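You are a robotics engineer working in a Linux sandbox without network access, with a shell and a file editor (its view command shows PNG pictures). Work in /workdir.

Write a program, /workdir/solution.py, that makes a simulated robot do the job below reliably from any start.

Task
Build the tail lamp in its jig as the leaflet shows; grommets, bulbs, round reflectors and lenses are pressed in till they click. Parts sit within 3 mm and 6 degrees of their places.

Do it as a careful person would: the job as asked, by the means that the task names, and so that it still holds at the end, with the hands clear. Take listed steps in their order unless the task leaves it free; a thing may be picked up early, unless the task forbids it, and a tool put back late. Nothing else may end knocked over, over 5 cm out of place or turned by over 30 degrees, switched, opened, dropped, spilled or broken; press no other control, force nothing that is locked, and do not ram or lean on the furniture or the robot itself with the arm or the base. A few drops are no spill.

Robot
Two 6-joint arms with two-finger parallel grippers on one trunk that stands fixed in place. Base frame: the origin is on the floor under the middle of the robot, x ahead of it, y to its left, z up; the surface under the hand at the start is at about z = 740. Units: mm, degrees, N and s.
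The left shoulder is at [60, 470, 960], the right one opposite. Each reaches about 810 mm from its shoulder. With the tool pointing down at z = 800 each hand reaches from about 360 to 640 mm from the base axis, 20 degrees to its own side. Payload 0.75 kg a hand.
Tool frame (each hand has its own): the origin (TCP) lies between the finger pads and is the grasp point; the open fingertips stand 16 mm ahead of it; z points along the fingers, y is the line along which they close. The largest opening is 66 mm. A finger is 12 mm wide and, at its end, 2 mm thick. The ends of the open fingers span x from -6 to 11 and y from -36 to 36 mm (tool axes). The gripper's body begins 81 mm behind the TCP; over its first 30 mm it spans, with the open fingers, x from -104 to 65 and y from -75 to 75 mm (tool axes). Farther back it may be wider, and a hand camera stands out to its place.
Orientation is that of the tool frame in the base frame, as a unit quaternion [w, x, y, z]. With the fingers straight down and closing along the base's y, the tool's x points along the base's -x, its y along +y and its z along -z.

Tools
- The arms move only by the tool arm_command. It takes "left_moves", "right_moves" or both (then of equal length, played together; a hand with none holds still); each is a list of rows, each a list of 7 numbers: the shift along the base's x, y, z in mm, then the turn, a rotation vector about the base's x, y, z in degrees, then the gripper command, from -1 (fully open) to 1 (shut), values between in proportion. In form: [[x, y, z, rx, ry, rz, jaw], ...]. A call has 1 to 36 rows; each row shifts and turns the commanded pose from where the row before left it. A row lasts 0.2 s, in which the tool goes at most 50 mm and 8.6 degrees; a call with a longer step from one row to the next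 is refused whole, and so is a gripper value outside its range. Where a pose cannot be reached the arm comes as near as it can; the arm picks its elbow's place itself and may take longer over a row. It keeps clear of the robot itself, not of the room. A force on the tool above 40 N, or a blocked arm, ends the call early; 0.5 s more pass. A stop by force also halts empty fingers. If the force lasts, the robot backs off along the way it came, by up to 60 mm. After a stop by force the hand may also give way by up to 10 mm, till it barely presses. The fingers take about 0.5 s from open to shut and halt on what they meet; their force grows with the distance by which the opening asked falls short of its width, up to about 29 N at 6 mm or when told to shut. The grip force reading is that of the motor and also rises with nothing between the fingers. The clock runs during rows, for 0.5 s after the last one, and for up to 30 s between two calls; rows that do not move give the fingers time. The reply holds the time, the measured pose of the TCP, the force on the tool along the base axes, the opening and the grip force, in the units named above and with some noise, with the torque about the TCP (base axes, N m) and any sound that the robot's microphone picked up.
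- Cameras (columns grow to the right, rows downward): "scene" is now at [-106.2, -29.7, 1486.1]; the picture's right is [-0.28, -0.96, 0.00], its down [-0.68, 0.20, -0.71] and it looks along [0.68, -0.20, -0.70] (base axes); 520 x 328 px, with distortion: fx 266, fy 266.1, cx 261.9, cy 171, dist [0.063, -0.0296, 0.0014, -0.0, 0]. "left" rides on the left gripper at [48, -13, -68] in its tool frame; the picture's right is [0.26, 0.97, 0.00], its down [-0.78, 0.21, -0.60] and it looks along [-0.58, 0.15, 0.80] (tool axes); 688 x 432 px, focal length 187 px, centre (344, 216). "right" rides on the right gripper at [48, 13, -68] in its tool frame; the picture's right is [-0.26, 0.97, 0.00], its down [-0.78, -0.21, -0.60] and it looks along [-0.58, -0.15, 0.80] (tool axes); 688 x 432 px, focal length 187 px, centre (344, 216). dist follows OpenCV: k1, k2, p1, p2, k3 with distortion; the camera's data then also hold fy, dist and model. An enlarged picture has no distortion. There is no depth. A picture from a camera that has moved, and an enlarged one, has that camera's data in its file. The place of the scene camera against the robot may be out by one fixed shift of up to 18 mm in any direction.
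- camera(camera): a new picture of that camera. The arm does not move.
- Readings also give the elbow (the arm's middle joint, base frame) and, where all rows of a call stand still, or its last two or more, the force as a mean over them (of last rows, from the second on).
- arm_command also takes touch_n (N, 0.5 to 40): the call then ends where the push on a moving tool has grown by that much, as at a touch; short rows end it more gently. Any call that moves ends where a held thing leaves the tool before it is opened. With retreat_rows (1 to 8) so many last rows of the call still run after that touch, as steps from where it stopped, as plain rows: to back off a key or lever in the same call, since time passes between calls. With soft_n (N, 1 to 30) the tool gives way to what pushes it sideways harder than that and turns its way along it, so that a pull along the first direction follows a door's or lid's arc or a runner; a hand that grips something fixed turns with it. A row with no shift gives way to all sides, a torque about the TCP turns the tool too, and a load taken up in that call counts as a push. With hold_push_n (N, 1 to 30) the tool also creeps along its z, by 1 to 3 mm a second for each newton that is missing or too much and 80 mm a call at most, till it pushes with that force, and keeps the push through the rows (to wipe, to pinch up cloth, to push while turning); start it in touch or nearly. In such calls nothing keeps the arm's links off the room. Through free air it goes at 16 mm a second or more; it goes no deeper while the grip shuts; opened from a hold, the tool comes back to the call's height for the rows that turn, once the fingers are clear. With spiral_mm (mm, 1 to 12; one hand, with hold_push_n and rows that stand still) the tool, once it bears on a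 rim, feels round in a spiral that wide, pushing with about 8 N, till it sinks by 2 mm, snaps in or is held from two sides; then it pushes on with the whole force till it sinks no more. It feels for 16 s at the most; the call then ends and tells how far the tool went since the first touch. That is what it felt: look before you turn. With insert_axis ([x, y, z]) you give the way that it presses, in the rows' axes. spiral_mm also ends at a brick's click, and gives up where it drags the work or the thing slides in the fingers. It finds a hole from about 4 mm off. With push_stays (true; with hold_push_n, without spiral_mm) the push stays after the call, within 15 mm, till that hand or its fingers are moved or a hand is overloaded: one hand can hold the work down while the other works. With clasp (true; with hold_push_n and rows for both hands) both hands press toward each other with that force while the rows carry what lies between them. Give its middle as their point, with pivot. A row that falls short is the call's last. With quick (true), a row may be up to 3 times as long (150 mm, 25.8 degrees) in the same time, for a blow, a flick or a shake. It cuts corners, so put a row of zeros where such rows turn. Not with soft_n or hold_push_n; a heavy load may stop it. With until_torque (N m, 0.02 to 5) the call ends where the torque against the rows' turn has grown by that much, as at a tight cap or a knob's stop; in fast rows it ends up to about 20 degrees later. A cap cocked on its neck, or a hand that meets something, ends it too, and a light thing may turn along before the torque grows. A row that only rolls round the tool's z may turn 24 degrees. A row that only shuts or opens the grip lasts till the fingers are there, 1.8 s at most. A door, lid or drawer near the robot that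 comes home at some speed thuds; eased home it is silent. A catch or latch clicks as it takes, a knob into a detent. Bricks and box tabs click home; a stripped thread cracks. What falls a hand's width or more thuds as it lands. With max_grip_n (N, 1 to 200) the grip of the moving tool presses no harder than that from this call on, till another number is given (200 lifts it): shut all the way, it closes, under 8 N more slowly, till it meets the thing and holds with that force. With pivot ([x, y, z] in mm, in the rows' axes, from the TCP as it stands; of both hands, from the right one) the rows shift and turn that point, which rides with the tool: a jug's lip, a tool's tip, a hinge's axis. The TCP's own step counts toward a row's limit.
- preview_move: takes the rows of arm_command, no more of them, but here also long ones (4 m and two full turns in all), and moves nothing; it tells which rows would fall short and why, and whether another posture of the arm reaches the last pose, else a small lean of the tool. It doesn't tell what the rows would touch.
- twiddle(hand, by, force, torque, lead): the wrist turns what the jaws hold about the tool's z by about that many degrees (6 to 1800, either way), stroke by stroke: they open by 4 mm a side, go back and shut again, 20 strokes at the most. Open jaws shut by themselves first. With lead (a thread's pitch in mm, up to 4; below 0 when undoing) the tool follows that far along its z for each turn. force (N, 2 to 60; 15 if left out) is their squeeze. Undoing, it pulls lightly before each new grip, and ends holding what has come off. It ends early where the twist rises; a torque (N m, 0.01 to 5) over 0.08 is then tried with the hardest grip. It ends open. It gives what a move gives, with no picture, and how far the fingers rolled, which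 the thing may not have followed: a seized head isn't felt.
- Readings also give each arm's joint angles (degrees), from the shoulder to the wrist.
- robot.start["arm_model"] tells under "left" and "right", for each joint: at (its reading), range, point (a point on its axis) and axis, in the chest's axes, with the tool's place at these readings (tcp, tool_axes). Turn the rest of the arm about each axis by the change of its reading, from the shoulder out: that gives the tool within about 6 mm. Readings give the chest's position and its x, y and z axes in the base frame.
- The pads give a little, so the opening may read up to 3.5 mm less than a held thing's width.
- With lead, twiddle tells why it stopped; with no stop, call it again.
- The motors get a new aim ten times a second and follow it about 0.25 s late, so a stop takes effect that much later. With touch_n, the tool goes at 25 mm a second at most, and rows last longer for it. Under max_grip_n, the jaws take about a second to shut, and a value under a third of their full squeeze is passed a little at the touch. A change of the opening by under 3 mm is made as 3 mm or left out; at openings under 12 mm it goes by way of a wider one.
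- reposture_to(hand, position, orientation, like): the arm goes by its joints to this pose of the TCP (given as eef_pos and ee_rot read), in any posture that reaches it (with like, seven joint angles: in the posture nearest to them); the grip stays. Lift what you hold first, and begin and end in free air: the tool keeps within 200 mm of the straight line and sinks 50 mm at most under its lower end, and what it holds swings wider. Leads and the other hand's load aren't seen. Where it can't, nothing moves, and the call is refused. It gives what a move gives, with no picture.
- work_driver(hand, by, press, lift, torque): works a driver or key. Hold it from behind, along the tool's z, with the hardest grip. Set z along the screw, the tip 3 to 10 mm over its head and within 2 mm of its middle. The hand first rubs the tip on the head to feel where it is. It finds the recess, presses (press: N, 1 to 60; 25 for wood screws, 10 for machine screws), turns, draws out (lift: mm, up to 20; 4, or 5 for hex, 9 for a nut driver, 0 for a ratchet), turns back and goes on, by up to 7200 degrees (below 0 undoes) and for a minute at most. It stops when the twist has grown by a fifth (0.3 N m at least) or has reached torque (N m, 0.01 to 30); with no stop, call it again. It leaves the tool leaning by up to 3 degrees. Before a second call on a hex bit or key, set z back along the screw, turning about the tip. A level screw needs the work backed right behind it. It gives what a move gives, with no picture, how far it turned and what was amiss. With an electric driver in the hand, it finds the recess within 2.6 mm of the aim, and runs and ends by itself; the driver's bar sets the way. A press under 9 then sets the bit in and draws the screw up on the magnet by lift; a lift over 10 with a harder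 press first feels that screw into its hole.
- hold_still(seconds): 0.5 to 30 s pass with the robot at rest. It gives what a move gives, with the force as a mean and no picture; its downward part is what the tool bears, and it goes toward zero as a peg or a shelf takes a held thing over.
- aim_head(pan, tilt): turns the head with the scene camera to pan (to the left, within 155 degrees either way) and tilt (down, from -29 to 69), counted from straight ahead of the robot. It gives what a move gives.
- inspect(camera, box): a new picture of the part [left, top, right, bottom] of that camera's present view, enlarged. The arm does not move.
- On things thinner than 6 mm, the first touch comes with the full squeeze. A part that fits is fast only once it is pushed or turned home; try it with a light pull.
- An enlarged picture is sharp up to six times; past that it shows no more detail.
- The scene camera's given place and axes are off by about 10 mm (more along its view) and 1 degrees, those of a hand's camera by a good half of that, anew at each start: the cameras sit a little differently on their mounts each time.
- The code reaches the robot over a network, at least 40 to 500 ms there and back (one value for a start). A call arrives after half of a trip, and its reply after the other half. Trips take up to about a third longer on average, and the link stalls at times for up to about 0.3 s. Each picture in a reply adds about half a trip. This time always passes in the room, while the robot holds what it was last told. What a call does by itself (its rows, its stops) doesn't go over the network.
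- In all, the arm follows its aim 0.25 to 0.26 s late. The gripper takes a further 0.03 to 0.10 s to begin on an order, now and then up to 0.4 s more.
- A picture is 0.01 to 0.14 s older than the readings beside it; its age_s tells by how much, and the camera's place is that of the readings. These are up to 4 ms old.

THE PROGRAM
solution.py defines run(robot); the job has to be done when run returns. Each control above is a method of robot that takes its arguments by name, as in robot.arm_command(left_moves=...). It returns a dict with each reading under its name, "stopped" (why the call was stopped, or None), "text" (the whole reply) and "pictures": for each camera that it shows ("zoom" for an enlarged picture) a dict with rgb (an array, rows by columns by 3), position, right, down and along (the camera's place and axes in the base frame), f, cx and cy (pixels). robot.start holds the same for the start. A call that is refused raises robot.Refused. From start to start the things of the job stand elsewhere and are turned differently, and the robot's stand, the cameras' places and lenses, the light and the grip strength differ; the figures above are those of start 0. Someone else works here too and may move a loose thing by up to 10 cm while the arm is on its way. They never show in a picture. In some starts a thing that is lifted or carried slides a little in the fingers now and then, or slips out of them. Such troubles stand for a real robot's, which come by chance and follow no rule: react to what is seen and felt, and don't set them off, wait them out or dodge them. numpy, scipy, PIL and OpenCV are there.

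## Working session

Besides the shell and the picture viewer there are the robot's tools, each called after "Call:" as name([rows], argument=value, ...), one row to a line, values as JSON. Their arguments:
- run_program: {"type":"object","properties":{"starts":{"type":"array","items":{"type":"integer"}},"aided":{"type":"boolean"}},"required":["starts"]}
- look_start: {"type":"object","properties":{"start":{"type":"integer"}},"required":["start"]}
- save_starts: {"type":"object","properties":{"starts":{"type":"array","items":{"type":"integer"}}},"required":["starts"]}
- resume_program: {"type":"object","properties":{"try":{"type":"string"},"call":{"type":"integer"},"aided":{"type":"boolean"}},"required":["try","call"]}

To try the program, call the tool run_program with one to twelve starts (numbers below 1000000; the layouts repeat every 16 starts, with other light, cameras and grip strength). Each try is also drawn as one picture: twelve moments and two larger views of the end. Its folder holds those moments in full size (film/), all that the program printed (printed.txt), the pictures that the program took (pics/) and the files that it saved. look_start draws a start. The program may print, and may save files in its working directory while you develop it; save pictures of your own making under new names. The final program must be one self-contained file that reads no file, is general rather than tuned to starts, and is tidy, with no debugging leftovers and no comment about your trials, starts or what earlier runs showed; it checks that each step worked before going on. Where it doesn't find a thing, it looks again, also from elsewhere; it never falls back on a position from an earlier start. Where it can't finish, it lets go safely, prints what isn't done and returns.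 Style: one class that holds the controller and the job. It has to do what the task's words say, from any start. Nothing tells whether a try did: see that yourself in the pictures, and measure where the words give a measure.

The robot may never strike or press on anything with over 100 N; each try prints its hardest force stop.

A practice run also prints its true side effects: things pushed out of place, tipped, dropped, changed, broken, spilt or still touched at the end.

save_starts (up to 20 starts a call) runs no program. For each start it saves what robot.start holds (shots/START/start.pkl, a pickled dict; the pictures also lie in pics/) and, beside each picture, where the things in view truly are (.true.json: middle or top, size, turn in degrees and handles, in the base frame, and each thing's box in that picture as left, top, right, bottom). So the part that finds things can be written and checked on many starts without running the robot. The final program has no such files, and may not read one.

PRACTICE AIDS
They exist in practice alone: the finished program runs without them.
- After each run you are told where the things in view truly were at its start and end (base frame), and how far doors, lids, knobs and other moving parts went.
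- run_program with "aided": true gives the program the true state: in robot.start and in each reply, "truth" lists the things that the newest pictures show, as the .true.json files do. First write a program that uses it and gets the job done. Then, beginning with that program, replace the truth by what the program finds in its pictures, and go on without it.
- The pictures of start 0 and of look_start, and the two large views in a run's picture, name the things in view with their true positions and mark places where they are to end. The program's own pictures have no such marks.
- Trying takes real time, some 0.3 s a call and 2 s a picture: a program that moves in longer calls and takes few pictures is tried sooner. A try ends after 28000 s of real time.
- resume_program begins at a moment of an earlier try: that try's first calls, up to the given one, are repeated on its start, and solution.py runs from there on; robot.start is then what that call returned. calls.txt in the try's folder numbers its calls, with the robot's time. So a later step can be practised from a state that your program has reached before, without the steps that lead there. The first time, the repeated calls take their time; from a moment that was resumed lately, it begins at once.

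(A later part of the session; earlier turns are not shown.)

```bash
cd /workdir && cat src/c_vis.py
```

```text
# ---------------------------------------------------------------- outlines in pictures
# Poses here are in the camera's frame. `blockers` are (shape, pose) pairs that may hide a thing, and
# `around` gives them for any pose of that thing.


def project(view, points):
    return view.f * points[..., :2] / np.maximum(points[..., 2:], 1) + view.centre


def hidden(points, blockers):
    """Which of the points lie behind a solid."""
    out, distance = np.zeros(len(points), bool), norm(points, axis=1)
    for shape, T in blockers:
        eye, rays = inv(T)[:3, 3], unit(points) @ T[:3, :3]
        centres = np.array([solid.centre for solid in shape]) - eye
        grazed = (centres ** 2).sum(1) - (rays @ centres.T) ** 2 < [solid.radius ** 2 for solid in shape]
        for k in np.flatnonzero(grazed.any(0)):
            solid, near = shape[k], np.flatnonzero(grazed[:, k] & ~out)
            height = ((solid.quads[:, 0] - eye) * solid.normals).sum(1)
            front = height < 0
            if len(near) and front.any():
                Q = solid.quads[front] - eye
                fans = np.cross(Q, np.roll(Q, -1, 1)).transpose(1, 2, 0)
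                i, j = np.nonzero((rays[near] @ fans <= 1e-6).all(0))
                depth = height[front][j] / np.minimum((rays[near[i]] * solid.normals[front][j]).sum(1), -1e-9)
                out[near[i[depth < distance[near[i]] - 0.8]]] = True
    return out


def visible(view, points, blockers):
    """Indices of the points that show in the picture."""
    uv = project(view, points)
    inside = np.flatnonzero((points[:, 2] > 15) & (uv > 3).all(1) & (uv < view.size - 4).all(1))
    return inside[~hidden(points[inside], blockers)]


def outline(view, shape, T, blockers=(), step=6):
    """Points and directions (in the thing's frame) along its visible edges, and their spacing in pixels."""
    eye, ends = inv(T)[:3, 3], []
    for solid in shape:
        facing = (((eye - solid.quads[:, 0]) * solid.normals).sum(1) > 0)[solid.sides]
        ends.append(solid.ends[(facing[:, 0] != facing[:, 1]) | (facing[:, 0] & solid.sharp)])
    ends = np.concatenate(ends)
    E = apply(T, ends)
    length = norm(unit(E[:, 0]) - unit(E[:, 1]), axis=1) * view.f + 1e-6
    total = np.cumsum(length)
    step = min(step, total[-1] / 200)
    at = np.arange(step / 2, total[-1], step)
    i = np.searchsorted(total, at)
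    t, d = 1 - (total[i] - at) / length[i], norm(E[i], axis=2)
    t = t * d[:, 0] / (t * d[:, 0] + (1 - t) * d[:, 1])
    along = ends[i, 1] - ends[i, 0]
    points = ends[i, 0] + t[:, None] * along
    seen = visible(view, apply(T, points), [*blockers, (shape, T)])
    return points[seen], unit(along[seen]), step


def edge_normals(view, T, points, along):
    uv = project(view, apply(T, points))
    tangent = unit(project(view, apply(T, points + 0.1 * along)) - uv)
    return uv, np.c_[-tangent[:, 1], tangent[:, 0]]


def edge_motion(view, T, points, normals):
    """Pixels that each point moves along its normal for a small step of the thing."""
    C = apply(T, points)
    g = view.f / C[:, 2:] * np.c_[normals, -(normals * C[:, :2]).sum(1) / C[:, 2]] @ T[:3, :3]
    return np.c_[g, np.radians(np.cross(points, g))]


def make_view(camera, rgb, f, cx, cy):
    """A picture with its gradients and, for twelve edge directions, the distance to the nearest such edge."""
    image = cv2.GaussianBlur(np.log(rgb.astype('f4') + 25), (0, 0), 0.9)
    gx, gy = cv2.Sobel(image, -1, 1, 0) / 8, cv2.Sobel(image, -1, 0, 1) / 8
    xx, yy, xy = (gx * gx).sum(2), (gy * gy).sum(2), (gx * gy).sum(2)
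    angle, size = 0.5 * np.arctan2(2 * xy, xx - yy), np.sqrt(xx + yy) * 1e4
    edges = cv2.Canny((size * np.cos(angle)).astype('i2'), (size * np.sin(angle)).astype('i2'), 300, 600,
                      L2gradient=True) > 0
    layers = [~(edges & (np.abs(np.cos(angle - k * np.pi / 12)) > 0.96)) for k in range(12)]
    distances = [cv2.distanceTransform(layer.astype('u1'), cv2.DIST_L2, 3).clip(0, 255).round().astype('u1')
                 for layer in layers]
    return Record(camera=camera, rgb=rgb, f=f, centre=np.array([cx, cy]) - 0.5, size=np.array(rgb.shape[1::-1]),
                  gradients=(gx, gy), distances=np.array(distances))


def nearest_edges(view, uv, normals, reach, faint=0.022):
    """For each outline point the offset to the best picture edge along its normal, and how clean that edge is."""
    s = np.arange(-reach - 1, reach + 1.1, 0.5)
    at = (uv[:, None] + s[:, None] * normals[:, None]).astype('f4')
    aside = np.c_[normals[:, 1], -normals[:, 0]].astype('f4')[:, None]
    gx, gy = (sum(cv2.remap(g, at + k * aside, None, cv2.INTER_CUBIC) for k in (-1.5, 0, 1.5)) / 3
              for g in view.gradients)
    a, b = normals[:, 0, None, None], normals[:, 1, None, None]
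    across, along = norm(gx * a + gy * b, axis=2), norm(gx * b - gy * a, axis=2)
    middle = across[:, 1:-1]
    clean = np.maximum(middle - 1.5 * along[:, 1:-1], 0)
    good = clean ** 2 / (clean ** 2 + faint ** 2) * (middle >= across[:, :-2]) * (middle > across[:, 2:])
    k = (good * clean ** 0.3 * np.exp(-1.5 * (s[1:-1] / reach) ** 2)).argmax(1)
    i = np.arange(len(k))
    before, peak, after = across[i, k], across[i, k + 1], across[i, k + 2]
    fine = 0.25 * (after - before) / np.maximum(2 * peak - before - after, 1e-6)
    return s[k + 1] + fine.clip(-0.25, 0.25), good[i, k]


def search(view, shape, T, around, spread, count=5000):
    """The three poses within about `spread` (a covariance's root) of T whose outline lies best on picture edges."""
    points, along, _ = outline(view, shape, T, around(T))
    if len(points) < 8:
        return [T]
    pick = np.linspace(0, len(points) - 1, min(len(points), 110)).astype(int)
    points = points[pick]
    uv, normals = edge_normals(view, T, points, along[pick])
    width, height = view.size
    layer = np.round(bearing(normals) / 15).astype(int) % 12 * height * width
    Ju, Jv = (edge_motion(view, T, points, normals * 0 + axis) @ spread for axis in np.eye(2))
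    metric = (Ju.T @ Ju + Jv.T @ Jv) / len(points)
    random = np.random.default_rng(0)
    Z = random.standard_normal((count, 6)) * np.linspace(0, 1.5, count)[:, None] ** 0.3
    for blur, keep in zip(np.geomspace(max(np.sqrt(np.trace(metric)) / 5, 2.5), 1.5, 5), (40, 20, 12, 8, 3)):
        u, v = uv[:, 0] + 0.5 + Z @ Ju.T, uv[:, 1] + 0.5 + Z @ Jv.T
        d = view.distances.ravel()[layer + v.clip(0, height - 1).astype(int) * width + u.clip(0, width - 1).astype(int)]
        Z = Z[np.argsort(0.004 * (Z ** 2).sum(1) - (1 / (1 + (d / blur) ** 2)).mean(1))[:1000]]
        best = []
        while len(Z) and len(best) < keep:
            best.append(Z[0])
            Z = Z[((Z - Z[0]) @ metric * (Z - Z[0])).sum(1) > (1.5 * blur) ** 2]
        jitter = np.linalg.cholesky(inv(metric / (0.6 * blur) ** 2 + 4 * np.eye(6)))
        Z = np.repeat(best, count // 2 // len(best), 0)
        Z = np.vstack([best, Z + random.standard_normal(Z.shape) @ jitter.T])
    return [nudge(T, spread @ z) for z in best]


def refine(view, model, T, around, spread):
    """Draws an outline onto the picture's edges; gives the pose, the share that matches and the information won."""
    start, prior = T, inv(spread @ spread.T)
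    free = np.array([1, 1, 1, 1, 1, model.radius > 40])
    for reach in (5, 3.5, 2.5, 2):
        points, along, spacing = outline(view, model.shape, T, around(T))
        if len(points) < 12:
            return Record(T=start, score=0, length=0, information=np.zeros((6, 6)))
        uv, normals = edge_normals(view, T, points, along)
        offset, good = nearest_edges(view, uv, normals, reach)
        J, back, step = edge_motion(view, T, points, normals) * free, gap(T, start), np.zeros(6)
        for scale in reach * np.array([1, 0.6, 0.4, 0.35]):
            weight = good / (1 + ((offset - J @ step) / scale) ** 2) ** 2 / scale ** 2 / (1 + good.sum() / 15)
            step = np.linalg.solve(J.T * weight @ J + prior, J.T @ (weight * offset) + prior @ back)
        T = nudge(T, step)
    noise = np.hypot(0.45, 0.09 * view.f / apply(T, points)[:, 2])
    weight = good / (1 + ((offset - J @ step) / (1.5 * noise)) ** 4)
    information = J.T * (weight / noise ** 2) @ J / (1 + weight.sum() / 10)
    doubt = np.r_[points.mean(0) - inv(T)[:3, 3], 0, 0, 0] * 0.15 / norm(points.std(0))  # size tells distance poorly
    information -= np.outer(information @ doubt, information @ doubt) / (1 + doubt @ information @ doubt)
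    return Record(T=T, score=weight.sum() / (len(weight) + 5), length=len(weight) * spacing, information=information)


def locate(view, model, T, around, spread):
    fits = [refine(view, model, guess, around, spread) for guess in search(view, model.shape, T, around, spread)]
    return max(fits, key=lambda fit: fit.score - 0.003 * (np.linalg.solve(spread, gap(T, fit.T)) ** 2).sum())


def spin_votes(view, model, T, blockers):
    """How well a bulb's flat base matches the picture at each spin, in steps of three degrees."""
    votes, tolerance = np.zeros(60), max(1, 0.22 * view.f / T[2, 3])
    for k in range(60):
        U = T @ turn(z=3 * k)
        points, along, _ = outline(view, model.shape[-1:], U, [*blockers, (model.shape, U)], 2)
        if len(points):
            offset, good = nearest_edges(view, *edge_normals(view, U, points, along), 4, 0.012)
            votes[k] = (good / (1 + (offset / tolerance) ** 2)).sum() / (len(points) + 15)
    return 2 * votes + np.roll(votes, 1) + np.roll(votes, -1)


def stitch(tiles):
    """Joins enlarged pictures of one camera, evening out their exposure; gives rgb, f, cx and cy."""
    f, (height, width) = tiles[0]['f'], tiles[0]['rgb'].shape[:2]
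    cx, cy = (max(tile[key] for tile in tiles) for key in ('cx', 'cy'))
    size = int(cx - min(tile['cx'] for tile in tiles) + width), int(cy - min(tile['cy'] for tile in tiles) + height)
    total, weight = np.zeros((*size[::-1], 3), 'f4'), np.zeros((*size[::-1], 1), 'f4')
    feather = np.outer(*[np.minimum(np.arange(n), np.arange(n)[::-1]).clip(0.01, 8) for n in (height, width)])
    for tile in tiles:
        k = f / tile['f']
        M = np.array([[k, 0, cx - 0.5 - k * (tile['cx'] - 0.5)], [0, k, cy - 0.5 - k * (tile['cy'] - 0.5)]])
        image = cv2.warpAffine(tile['rgb'].astype('f4'), M, size, flags=cv2.INTER_CUBIC, borderMode=cv2.BORDER_REPLICATE)
        share = cv2.warpAffine(feather.astype('f4'), M, size)[..., None]
        both = ((share > 1) & (weight > 1))[..., 0]
        if both.any():
            image *= np.median(total[both] / weight[both] / np.maximum(image[both], 1), axis=0)
        total += share * image
        weight += share
    return (total / np.maximum(weight, 1e-6)).clip(0, 255).astype('u1'), f, cx, cy


# ---------------------------------------------------------------- colours

BENCH_GREEN = 116, 149, 127
# Lowest and highest log(red / green), log(blue / green) and log(green), each less that of the green bench.
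COLOURS = {
    'bench': ((-0.15, -0.08, -1.2), (0.1, 0.08, 0.4)),
    'wood': ((0.36, -0.21, -0.6), (0.47, -0.07, 0.5)),
    'brown': ((0.62, -0.2, -0.9), (0.84, -0.04, -0.2)),
    'dark': ((0.16, -0.02, -3), (0.4, 0.26, -0.5)),
    'white': ((0.2, 0.02, 0.2), (0.35, 0.2, 2)),
    'chrome': ((0.14, -0.03, -0.5), (0.35, 0.2, 2)),
    'brass': ((0.28, -1, -0.7), (0.52, -0.27, 0.5)),
    'amber': ((0.53, -3, -0.6), (1, -0.26, 0.6)),
    'red': ((0.88, -0.2, -1.5), (3, 0.3, 0.3)),
}


def colour_maps(rgb):
    """For each colour, how well every pixel matches it (0 to 1)."""
    log = np.log(cv2.GaussianBlur(rgb.astype('f4'), (0, 0), 1) + 8)
    green = log[..., 1] - np.maximum(log[..., 0], log[..., 2] - 0.05) > 0.08
    bench = np.median(log[green], 0) if green.mean() > 0.03 else np.log(np.float32(BENCH_GREEN))
    r, g, b = np.moveaxis(log - bench, 2, 0)
    hue = np.dstack([r - g, b - g, g])
    margin = np.float32([0.05, 0.05, 0.12])
    return {name: (1 - np.maximum(low - hue, hue - high) / margin).min(2).clip(0, 1).astype('f2')
            for name, (low, high) in zip(COLOURS, np.float32(list(COLOURS.values())))}


def sample(image, uv):
    u, v = np.moveaxis(np.round(uv).astype(int), -1, 0)
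    return image[v.clip(0, image.shape[0] - 1), u.clip(0, image.shape[1] - 1)]


def skin(view, model, T, blockers):
    """Pixels spread over those visible faces of a thing that have its main colour."""
    solids = [solid for solid in model.shape if solid.colour == model.colour]
    quads = np.concatenate([solid.quads for solid in solids])
    weight = (np.concatenate([solid.areas for solid in solids]) @ inv(T)[:3, 3]).clip(0)
    random = np.random.default_rng(0)
    mix = random.dirichlet([0.5] * 4, 80)[..., None]
    points = apply(T, (quads[random.choice(len(quads), 80, p=weight / weight.sum())] * mix).sum(1))
    return project(view, points[visible(view, points, [*blockers, (model.shape, T)])])


def silhouette(view, things, grow):
    mask = np.zeros(view.size[::-1], 'u1')
    for shape, T in things:
        for solid in shape:
            hull = cv2.convexHull(project(view, apply(T, solid.points)).round().astype('i4'))
            cv2.fillConvexPoly(mask, hull, 1)
            cv2.polylines(mask, [hull], True, 1, 2 * round(grow) + 1)
    return mask


def disc(radius):
    span = np.arange(-int(radius), int(radius) + 1)
    return (np.hypot(span, span[:, None]) <= radius + 0.3).astype('u1')


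def blobs(image, radius, count):
    """Centres of the strongest patches of about that radius."""
    k = max(1, int(radius / 6))
    small = cv2.resize(image.astype('f4'), None, fx=1 / k, fy=1 / k, interpolation=cv2.INTER_AREA)
    inner, outer = (cv2.GaussianBlur(small, (0, 0), s * radius / k) for s in (0.45, 0.9))
    response, centres = inner - 0.9 * outer, []
    for _ in range(count):
        _, peak, _, at = cv2.minMaxLoc(response)
        if peak < 0.08:
            break
        centres.append((np.array(at) + 0.5) * k - 0.5)
        cv2.circle(response, at, int(1.1 * radius / k), 0, -1)
    return centres


def slide(view, model, T, blockers, colour, reach):
    """Shifts a guess across the picture by up to `reach` pixels to where edges and colour match best."""
    points, along, _ = outline(view, model.shape, T, blockers, 30)
    patch = skin(view, model, T, blockers)
    if len(points) < 12 or len(patch) < 8:
        return 0, T
    uv, normals = edge_normals(view, T, points, along)
    grid = np.mgrid[-1:1:15j, -1:1:15j].reshape(2, -1).T[:, None] * reach
    u, v = np.moveaxis((uv + grid + 0.5).clip(0, view.size - 1).astype(int), -1, 0)
    d = view.distances[np.round(bearing(normals) / 15).astype(int) % 12, v, u]
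    score = (1 / (1 + (d / max(2, reach / 7)) ** 2)).mean(1) + 0.5 * sample(colour, patch + grid).mean(1)
    return score.max(), shift(*grid[score.argmax(), 0] * T[2, 3] / view.f) @ T
```

```bash
cd /workdir && cat src/d_class.py
```

```text
# ---------------------------------------------------------------- the controller and the job

PARK = {'left': [200, 620, 1060], 'right': [230, -480, 1080]}
GRID = np.array([180, -820])  # the corner of the 1 mm maps of the bench
GRID_SIZE = 700, 1500
MARGINS = 0, 1.5, 3, 5
REGRASP = 4  # the cost of putting a part down and taking it anew
SLIDE = 8  # and that of sliding the jig
FRICTION = np.array([0.28, 0.66, 0.46, 0.15, 0.12, 0.3])  # degrees by which a moving joint trails its aim
DROOP = np.array([0, 1.07, 0.91, 0, -0.23, 0])  # degrees by which the joints hang off their aim at mid reach
SAG = np.array([0.63, 1.43, 0.2, 0.3])  # and how that grows with their levers
SEEK = [(0, 0), (0, 0)] + [r * rot([0, 0, 137.5 * k])[0, :2] for k, r in enumerate(np.linspace(1.2, 3, 10))]
WOBBLE = np.array([0.8, 0.8, 0.8, 0.25, 0.25, 0.25])  # what the arm model leaves unexplained


def cells(pitch, z):
    """The points of a map of the bench, at that pitch and height."""
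    x, y = np.mgrid[:GRID_SIZE[0]:pitch, :GRID_SIZE[1]:pitch]
    return np.dstack([x + GRID[0], y + GRID[1], 0 * x + z])


class Setback(Exception):
    """A step did not work; it may be tried again after a fresh look."""


class LampBuilder:
    def __init__(self, robot):
        self.robot, self.reply = robot, robot.start
        self.frames, self.covariance = [], np.zeros((0, 0))
        scene = self.reply['pictures']['scene']
        self.head = self.add_frame([12, 12, 12, 1, 1, 1], f=scene['f'], centre=(scene['cx'], scene['cy']), aimed=False)
        self.arms = {hand: self.add_arm(hand) for hand in HANDS}
        self.things = [self.add_frame(np.ones(6), name=name, model=KINDS[name], found=False, seat=None)
                       for name in (*FIXTURES, 'housing', *(name for name, _ in SEATS))]
        self.jig, *self.trays, self.housing = self.things[:4]
        self.seats = [Record(name='housing', T=NEST, parent=self.jig, part=None)]
        self.seats += [Record(name=name, T=T, parent=self.housing, part=None) for name, T in SEATS]
        self.grasps = {name: grasps(name) for name in HANDLING}
        self.ready = self.clicked = False
        self.mirages = []  # where the head camera showed a part that a close look did not
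        self.clutter = np.zeros(GRID_SIZE, 'f4')
        self.bench = np.zeros(GRID_SIZE, 'u1')
        self.overview, self.wall = None, GRID[1]

    # ------------------------------------------------------------ the filter

    def add_frame(self, spread, parent=None, T=np.eye(4), **traits):
        n = len(self.covariance)
        frame = Record(T=T, parent=parent, at=slice(n, n + len(spread)), J=np.eye(6), errors=None, **traits)
        self.covariance = np.pad(self.covariance, (0, len(spread)))
        self.covariance[frame.at, frame.at] = np.diag(np.square(spread))
        self.frames.append(frame)
        return frame

    def add_arm(self, hand):
        base = self.add_frame([2, 2, 2.5, 0.1, 0.1, 0.1])
        links = self.add_frame([1, 1, 1.5, 2.5, 2.5, 3, 0.5, 0.5, 0.7, 0.7], base, hand=hand)
        links.errors = np.zeros(10)
        tool = self.add_frame(WOBBLE, links)
        picture = self.reply['pictures'][hand]
        camera = self.add_frame([3.5, 3.5, 4.5, 0.35, 0.35, 0.35], tool, MOUNT[hand], f=picture['f'],
                                size=np.array(picture['rgb'].shape[1::-1]))
        arm = Record(hand=hand, links=links, tool=tool, camera=camera, jaw=self.reply[hand + '_opening'], held=None,
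                     origin=None, parked=False, calibrated=False, astray=False)
        links.joints = inverse(hand, self.reading(hand))
        arm.aim = forward(hand, self.balance(links.joints))
        self.bend(links)
        return arm

    def reading(self, hand):
        w, x, y, z = self.reply[hand + '_ee_rot']
        return pose(self.reply[hand + '_eef_pos'], Rotation.from_quat([x, y, z, w]).as_matrix())

    @staticmethod
    def error_terms(joints):
        """How an arm's ten errors, an offset for each joint and a sag for four, add to the joint readings."""
        shoulder, forearm, roll, pitch = np.radians([joints[1] + 11, joints[1] + joints[2], joints[3], joints[4]])
        hand = np.sin(forearm) * np.cos(pitch) + np.cos(forearm) * np.cos(roll) * np.sin(pitch)
        elbow = np.sin(forearm) + 0.25 * hand
        levers = [0, 1.5 * np.sin(shoulder) + elbow - 1.8, elbow - 0.9, -np.sin(forearm) * np.sin(roll) * np.sin(pitch),
                  np.sin(forearm) * np.cos(roll) * np.cos(pitch) + np.cos(forearm) * np.sin(pitch), 0]
        return np.c_[np.eye(6), np.diag(levers)[:, 1:5]]

    def bend(self, links):
        terms = self.error_terms(links.joints)
        links.T, J = chain(links.hand, links.joints + terms @ links.errors)
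        links.J = J @ terms

    def follow(self, arm, T):
        """Takes in a new reading of a tool's pose; the unexplained error fades with the distance moved."""
        joints, at = inverse(arm.hand, T), arm.tool.at
        kept = np.exp(-norm((joints - arm.links.joints) / [25, 25, 40, 60, 60, 90]) - 0.02)
        arm.links.joints = joints
        self.bend(arm.links)
        arm.tool.T = nudge(np.eye(4), kept * gap(np.eye(4), arm.tool.T))
        self.covariance[at] *= kept
        self.covariance[:, at] *= kept
        self.covariance[at, at] += np.diag(WOBBLE ** 2 * (1 - kept ** 2))

    def world(self, frame):
        return self.world(frame.parent) @ frame.T if frame else np.eye(4)

    def middle(self, thing):
        return apply(self.world(thing), thing.model.centre)

    def relative(self, viewer, frame):
        """The pose of a frame as seen from another, and how it changes with the filter's state."""
        W, H = self.world(frame), np.zeros((6, len(self.covariance)))
        for sign, link in ((1, frame), (-1, viewer)):
            while link:
                H[:, link.at] += sign * adjoint(inv(W) @ self.world(link)) @ link.J
                link = link.parent
        return inv(self.world(viewer)) @ W, H

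    def fuse(self, viewer, frame, seen, information):
        """Takes in one measurement of a frame's pose as seen from another."""
        values, vectors = np.linalg.eigh(information)
        root, done = (vectors * np.sqrt(values.clip(0))).T, np.zeros(len(self.covariance))
        for _ in range(3):
            T, H = self.relative(viewer, frame)
            H = root @ H
            gain = self.covariance @ H.T @ inv(H @ self.covariance @ H.T + np.eye(6))
            step = gain @ (H @ done - root @ gap(seen, T)) - done
            done += step
            for link in self.frames:
                if link.errors is None:
                    link.T = nudge(link.T, step[link.at])
                else:
                    link.errors += step[link.at]
                    self.bend(link)
        self.covariance -= gain @ H @ self.covariance
        self.covariance = (self.covariance + self.covariance.T) / 2

    def loosen(self, thing, spread, about=None):
        """Adds doubt to a thing's pose, in the axes of the world pose `about` (else the base's, at its middle)."""
        A = adjoint(inv(self.world(thing)) @ (pose(self.middle(thing)) if about is None else about)) * spread
        self.covariance[thing.at, thing.at] += A @ A.T

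    def assume(self, thing, T, spread, parent=None):
        """Forgets a thing's past and takes it to be about there."""
        thing.T, thing.parent, thing.found = T, parent, True
        self.covariance[thing.at] = self.covariance[:, thing.at] = 0
        self.loosen(thing, spread)

    def attach(self, thing, parent):
        """From now on the thing moves with that frame."""
        thing.T, H = self.relative(parent, thing)
        thing.parent = parent
        self.covariance[thing.at] = H @ self.covariance
        self.covariance[:, thing.at] = self.covariance @ H.T

    # ------------------------------------------------------------ seeing

    @staticmethod
    def camera_pose(picture):
        U, _, V = np.linalg.svd(np.c_[picture['right'], picture['down'], picture['along']])
        return pose(picture['position'], U @ V)

    def known(self, *but):
        return [thing for thing in self.things if thing.found and not any(thing is other for other in but)]

    def surroundings(self, view, thing, T):
        """What may hide a thing that is expected at T, as a function of where in the picture it proves to be."""
        eye, centre = inv(self.world(view.camera)), apply(T, thing.model.centre)
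        riding = [(finger_shape(self.reply[arm.hand + '_opening']), inv(arm.camera.T))
                  for arm in self.arms.values() if arm.camera is view.camera]
        standing, raised = [], apply(inv(eye) @ T, thing.model.points)[:, 2].min() > BENCH + 4
        for other in self.known(thing):
            U = eye @ self.world(other)
            at = apply(U, other.model.centre)
            if other.parent is view.camera.parent is not None:
                riding.append((other.model.shape, U))
            elif norm(np.cross(at, unit(centre))) < other.model.radius + thing.model.radius + 10:
                standing.append((other.model.shape[int(other.name in FIXTURES and raised):], U))
        if view.camera is self.head:
            return lambda _: standing
        return lambda now: riding + [(shape, now @ inv(T) @ U if thing.model.radius > 60 else
                                      pose(apply(now, thing.model.centre) - centre) @ U) for shape, U in standing]

    def sighting(self, view, frame, model, around):
        T, H = self.relative(view.camera, frame)
        spread = np.linalg.cholesky(2 * H @ self.covariance @ H.T + np.diag([0.2] * 3 + [0.05] * 3))
        return locate(view, model, T, around, spread)

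    def observe(self, view, thing, least=0.35, jump=None, about=None):
        """Looks for a thing where it is expected, and takes the sighting in if the outline matches.

        With `jump` it is also sought that much farther off, in case it has slid or been moved.
        """
        around = self.surroundings(view, thing, self.relative(view.camera, thing)[0])
        fit, before = self.sighting(view, thing, thing.model, around), self.covariance.copy()
        if jump:
            self.loosen(thing, jump, about)
            wide = self.sighting(view, thing, thing.model, around)
            if wide.score > max(fit.score, least) + 0.06:
                fit = wide
            else:
                self.covariance = before
        if fit.score >= least:
            self.fuse(view.camera, thing, fit.T, fit.information)
        return fit.score >= least

    def look(self, arm, point=None, radius=0):
        """A picture from a hand's camera: all of its view, or enlarged round a point."""
        if point is None:
            picture = self.robot.camera(camera=arm.hand)['pictures'][arm.hand]
        else:
            at, half = apply(inv(self.world(arm.camera)), point), arm.camera.size / 2
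            reach = half * np.clip(arm.camera.f * radius * norm(at) / at[2] ** 2 / half[1], 1 / 6, 1)
            centre = (half + arm.camera.f * at[:2] / at[2]).clip(reach, 2 * half - reach)
            box = np.r_[centre - reach, centre + reach].round().astype(int).tolist()
            picture = self.robot.inspect(camera=arm.hand, box=box)['pictures']['zoom']
        self.follow(arm, self.camera_pose(picture) @ inv(MOUNT[arm.hand]))
        return make_view(arm.camera, *(picture[key] for key in ('rgb', 'f', 'cx', 'cy')))

    def glance(self, point):
        """An enlarged picture from the head camera round a point."""
        centre = project(self.head, apply(inv(self.world(self.head)), point))
        box = np.r_[centre - (64, 40), centre + (64, 40)].round().astype(int).tolist()
        picture = self.robot.inspect(camera='scene', box=box)['pictures']['zoom']
        return make_view(self.head, *(picture[key] for key in ('rgb', 'f', 'cx', 'cy')))

    def floor_at(self, point, *but):
        """The height of the bench, tray, jig or housing under a point."""
        height = BENCH
        for thing in self.known(*but):
            if thing.model.radius > 100 and thing.parent in (None, self.jig):
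                W = self.world(thing)
                at = tuple(apply(inv(W), point)[:2])
                for solid in thing.model.shape:
                    if solid.radius > 50 and solid.points[:, 2].max() < 25 and cv2.pointPolygonTest(
                            cv2.convexHull(solid.points[:, :2].astype('f4')), at, True) > -5:
                        height = max(height, W[2, 3] + solid.points[:, 2].max())
        return height

    def on_lamp(self, part):
        return self.floor_at(self.middle(part), part) > BENCH + 15

    def judge(self, view, thing, W, around):
        """Fits a thing's outline near a guessed pose and rates the result by edges, colour and the way it lies."""
        model, eye, fixture = thing.model, self.world(view.camera), thing.name in FIXTURES
        tilt, side = 5 if 1 < lean(W) < 179 else 1, 1 + 0.03 * model.radius
        spread = adjoint(inv(W) @ pose(apply(W, model.centre))) * [side, side, 8 if fixture else 3, tilt, tilt, 5]
        fit = locate(view, model, inv(eye) @ W, around, spread)
        fit.world, fit.tilt, scale = self.grounded(view, thing, eye @ fit.T), tilt, view.f / fit.T[2, 3]
        patch = skin(view, model, fit.T, around(fit.T))
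        fit.colour = np.r_[sample(view.colours[model.colour], patch), 0].mean(dtype=float)
        inner, outer = (silhouette(view, [(model.shape, fit.T)], mm * scale) for mm in (1, 5))
        fit.spill = 0 if fixture else np.r_[view.strange[outer > inner], 0].mean()
        fit.merit = ((fit.score - 0.25) * np.sqrt(fit.length / scale / model.radius / 8) + 0.4 * fit.colour
                     - 0.6 * fit.spill + likelihood(model, fit.world) + self.rib_bonus(view, thing, fit.T))
        return fit

    def grounded(self, view, thing, W):
        """Shifts a pose along the line of sight till the thing stands on what is under it."""
        centre, points = apply(W, thing.model.centre), apply(W, thing.model.points)
        ray = centre - self.world(view.camera)[:3, 3]
        ray, low = ray / ray[2], points[:, 2].min()
        if thing.name in FIXTURES:
            return pose(ray * (BENCH - W[2, 3])) @ W
        return pose(ray * (self.floor_at(centre + ray * (BENCH + 9 - low), thing) - low)) @ W

    def recognise(self, view, thing, pixel):
        """The best reading of a patch of colour as this thing, lying in any way."""
        model, eye = thing.model, self.world(view.camera)
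        sighted = apply(eye, 500 * np.r_[(pixel - view.centre) / view.f, 1])
        best, around = Record(merit=-9, score=0), None
        for group in attitudes(model):
            guesses = []
            for R in group:
                heart = apply(R, model.centre if model.radius > 40 else model.shape[0].centre)
                T = inv(eye) @ self.grounded(view, thing, pose(sighted - heart) @ R)
                around, size = around or self.surroundings(view, thing, T), model.radius * view.f / T[2, 3]
                score, T = slide(view, model, T, around(T), view.colours[model.colour], 0.4 * size)
                guesses.append((score + likelihood(model, R), eye @ T))
            for _, W in sorted(guesses, key=lambda guess: -guess[0])[:5]:
                fit = self.judge(view, thing, self.grounded(view, thing, W), around)
                best = max(best, fit, key=lambda option: option.merit)
            if best.score > 0.7 and best.spill < 0.1 and thing.name != 'reflector':
                break
        return best

    def find_board(self, view, thing):
        """Looks for the jig or a tray: a rectangle of its colour with the bench round it."""
        uv = project(view, apply(inv(self.world(view.camera)), cells(4, BENCH + 9)))
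        own, green = (((uv > 0) & (uv < view.size)).all(2) * sample(view.colours[name] * view.workplace, uv).astype('f4')
                      for name in (thing.model.colour, 'bench'))
        near, half = np.moveaxis(np.mgrid[-240:241:4, -240:241:4], 0, 2), np.ptp(thing.model.points[:, :2], axis=0) / 2
        scores, yaws, fits = [], range(0, 180, 3), []
        for yaw in yaws:
            beyond = (abs(near @ rot([0, 0, yaw])[:2, :2]) - half).max(2)
            inside, rim = np.float32(beyond < 0), np.float32(abs(beyond - 8) < 8)
            scores.append(cv2.filter2D(own - 3 * green, -1, inside / inside.sum())
                          + cv2.filter2D(green - own, -1, rim / rim.sum()))
        best = np.max(scores, axis=0)
        for other in self.known():
            if other.name in FIXTURES:
                best[norm(cells(4, 0)[..., :2] - self.middle(other)[:2], axis=2) < 150] = -9
        for _ in range(2):
            i, j = np.unravel_index(best.argmax(), best.shape)
            for yaw in yaws[np.argmax([score[i, j] for score in scores])] + np.array([0, 180]):
                W = pose(cells(4, BENCH)[i, j]) @ turn(z=yaw) @ shift(*-thing.model.centre[:2])
                around = self.surroundings(view, thing, inv(self.world(view.camera)) @ W)
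                fits += [self.judge(view, thing, W, around)] * int(best[i, j] > 0.6)
            cv2.circle(best, (int(j), int(i)), 45, -9, -1)
        if fits:
            thing.fit = fit = max(fits, key=lambda option: option.merit)
            level = shift(*fit.world[:2, 3], BENCH) @ turn(z=bearing(fit.world[:, 0]))
            self.assume(thing, level, [30, 30, 0.2, 0.05, 0.05, 10])
            self.fuse(view.camera, thing, fit.T, fit.information)

    @staticmethod
    def rib_bonus(view, thing, T):
        """An amber lens is nearly square; its ribs run along its y."""
        if thing.name != 'amber lens':
            return 0
        top = np.mgrid[-14:14:29j, -14:14:29j, 36:37].reshape(3, -1).T
        uv = project(view, apply(T, top))
        slopes = np.stack([sample(g, uv).sum(1) for g in view.gradients], 1)
        across, along = (np.var((slopes * unit(project(view, apply(T, top + axis)) - uv)).sum(1)) for axis in np.eye(3)[:2])
        return 0.15 * (across - along) / (across + along + 1e-12)

    def find(self, view, name):
        """Looks all over a view for the missing parts of one kind."""
        model, tried = KINDS[name], []
        missing = [thing for thing in self.things if thing.name == name and not thing.found]
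        radius = 0.75 * model.radius * view.scale

        def plausible(fit):
            taken = [self.middle(other) for other in self.known() if other.model.colour == model.colour]
            taken += [spot for kind_name, spot in self.mirages if kind_name == name and view.camera is self.head]
            return fit.score > 0.3 and fit.merit > 0.3 and all(
                norm(apply(fit.world, model.centre) - spot) > 0.8 * model.radius for spot in taken)

        while missing:
            colour = view.colours[model.colour] * view.workplace * self.unexplained(view)
            if model.radius < 40:
                bulk = np.ones((int(52 * view.scale),) * 2, 'u1')
                colour *= 1 - cv2.morphologyEx(cv2.dilate(view.strange, disc(2)), cv2.MORPH_OPEN, bulk)
            for pixel in blobs(colour, radius, len(missing) + (2 if model.radius > 40 else 7)):
                if all(norm(pixel - fit.pixel) > 0.3 * radius for fit in tried):
                    tried.append(self.recognise(view, missing[0], pixel))
                    tried[-1].pixel = pixel
                    if plausible(tried[-1]) and tried[-1].merit > 0.7 and tried[-1].spill < 0.15:
                        break
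            fits = [fit for fit in tried if plausible(fit)]
            if not fits:
                return
            self.adopt(view, missing.pop(0), max(fits, key=lambda option: option.merit))

    def adopt(self, view, thing, fit):
        """Takes a thing to lie as it was recognised; its height is in doubt where the ground is uneven."""
        centre, reach = apply(fit.world, thing.model.centre), min(thing.model.radius, 20)
        floors = [self.floor_at(centre + reach * rot([0, 0, angle])[0]) for angle in range(0, 360, 90)]
        rough = 0.6 + 0.5 * np.ptp(floors) + 10 * (max(floors) > BENCH + 15)
        thing.fit = fit
        self.assume(thing, fit.world, [20, 20, rough + 2 * (view.camera is self.head), 2 * fit.tilt, 2 * fit.tilt, 10])
        self.fuse(view.camera, thing, fit.T, fit.information)

    def unexplained(self, view, *but):
        """The pixels that no known thing covers; those that show neither bench nor board are marked strange."""
        eye = inv(self.world(view.camera))
        free = 1 - silhouette(view, [([solid for solid in thing.model.shape if solid.colour not in ('wood', 'brown')],
                                      eye @ self.world(thing)) for thing in self.known(*but)], 1)
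        view.strange = free * (sum(view.colours[name] for name in ('bench', 'wood', 'brown')) < 0.4)
        return free

    def take_stock(self, view):
        """Finds everything in the head camera's view: first where it was, then anywhere."""
        view.colours, view.scale = colour_maps(view.rgb), view.f / 930
        green = cv2.morphologyEx((view.colours['bench'] > 0.5).astype('u1'), cv2.MORPH_OPEN, disc(8))
        _, labels, stats, _ = cv2.connectedComponentsWithStats(green)
        view.workplace = np.zeros(green.shape, 'u1')
        cv2.fillConvexPoly(view.workplace, cv2.convexHull(cv2.findNonZero(green * (stats[labels, 4] > 20000))), 1)
        for thing in self.known():
            if thing.name in FIXTURES:
                self.observe(view, thing, 0.3, [8, 8, 0, 0, 0, 3])
            elif not thing.parent:
                thing.found = self.observe(view, thing, np.clip(thing.fit.score - 0.15, 0.35, 0.5)) or self.on_lamp(thing)
        for thing in (self.jig, *self.trays):
            if not thing.found:
                self.find_board(view, thing)
        for name in ('red lens', 'amber lens', 'housing', 'reflector', 'amber bulb', 'bowl', 'white bulb', 'collar',
                     'grommet'):
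            self.find(view, name)
        eye = inv(self.world(self.head))
        explained = silhouette(view, [(thing.model.shape, eye @ self.world(thing)) for thing in self.known()], 4)
        strange = cv2.morphologyEx((view.colours['bench'] < 0.5) * (1 - explained), cv2.MORPH_OPEN, disc(4))
        self.overview = Record(f=view.f, centre=view.centre, size=view.size, workplace=view.workplace,
                               strange=cv2.morphologyEx(strange, cv2.MORPH_CLOSE, disc(6)))
        self.map_bench()

    def map_bench(self):
        """Maps the bench top up to the wall, and how tall at most the things are that do not belong to the job."""
        view, eye = self.overview, inv(self.world(self.head))
        uv = project(view, apply(eye, cells(2, BENCH)))
        seen = ((uv > 15) & (uv < view.size - 15)).all(2)
        bench = seen & (sample(view.workplace, uv) > 0)
        self.wall = GRID[1] + 2 * np.argmax(bench.sum(0) > 20)
        solid = seen & (np.cumsum(bench.any(1)) > 15)[:, None] & (cells(2, 0)[..., 1] > self.wall + 15)
        height = np.zeros(seen.shape, 'f4')
        for z in range(0, 250, 5):
            solid &= sample(view.strange, project(view, apply(eye, cells(2, BENCH + z)))) > 0
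            height[solid] = z
        self.bench, self.clutter = (a.repeat(2, 0).repeat(2, 1) for a in (bench.astype('u1'), height))
```

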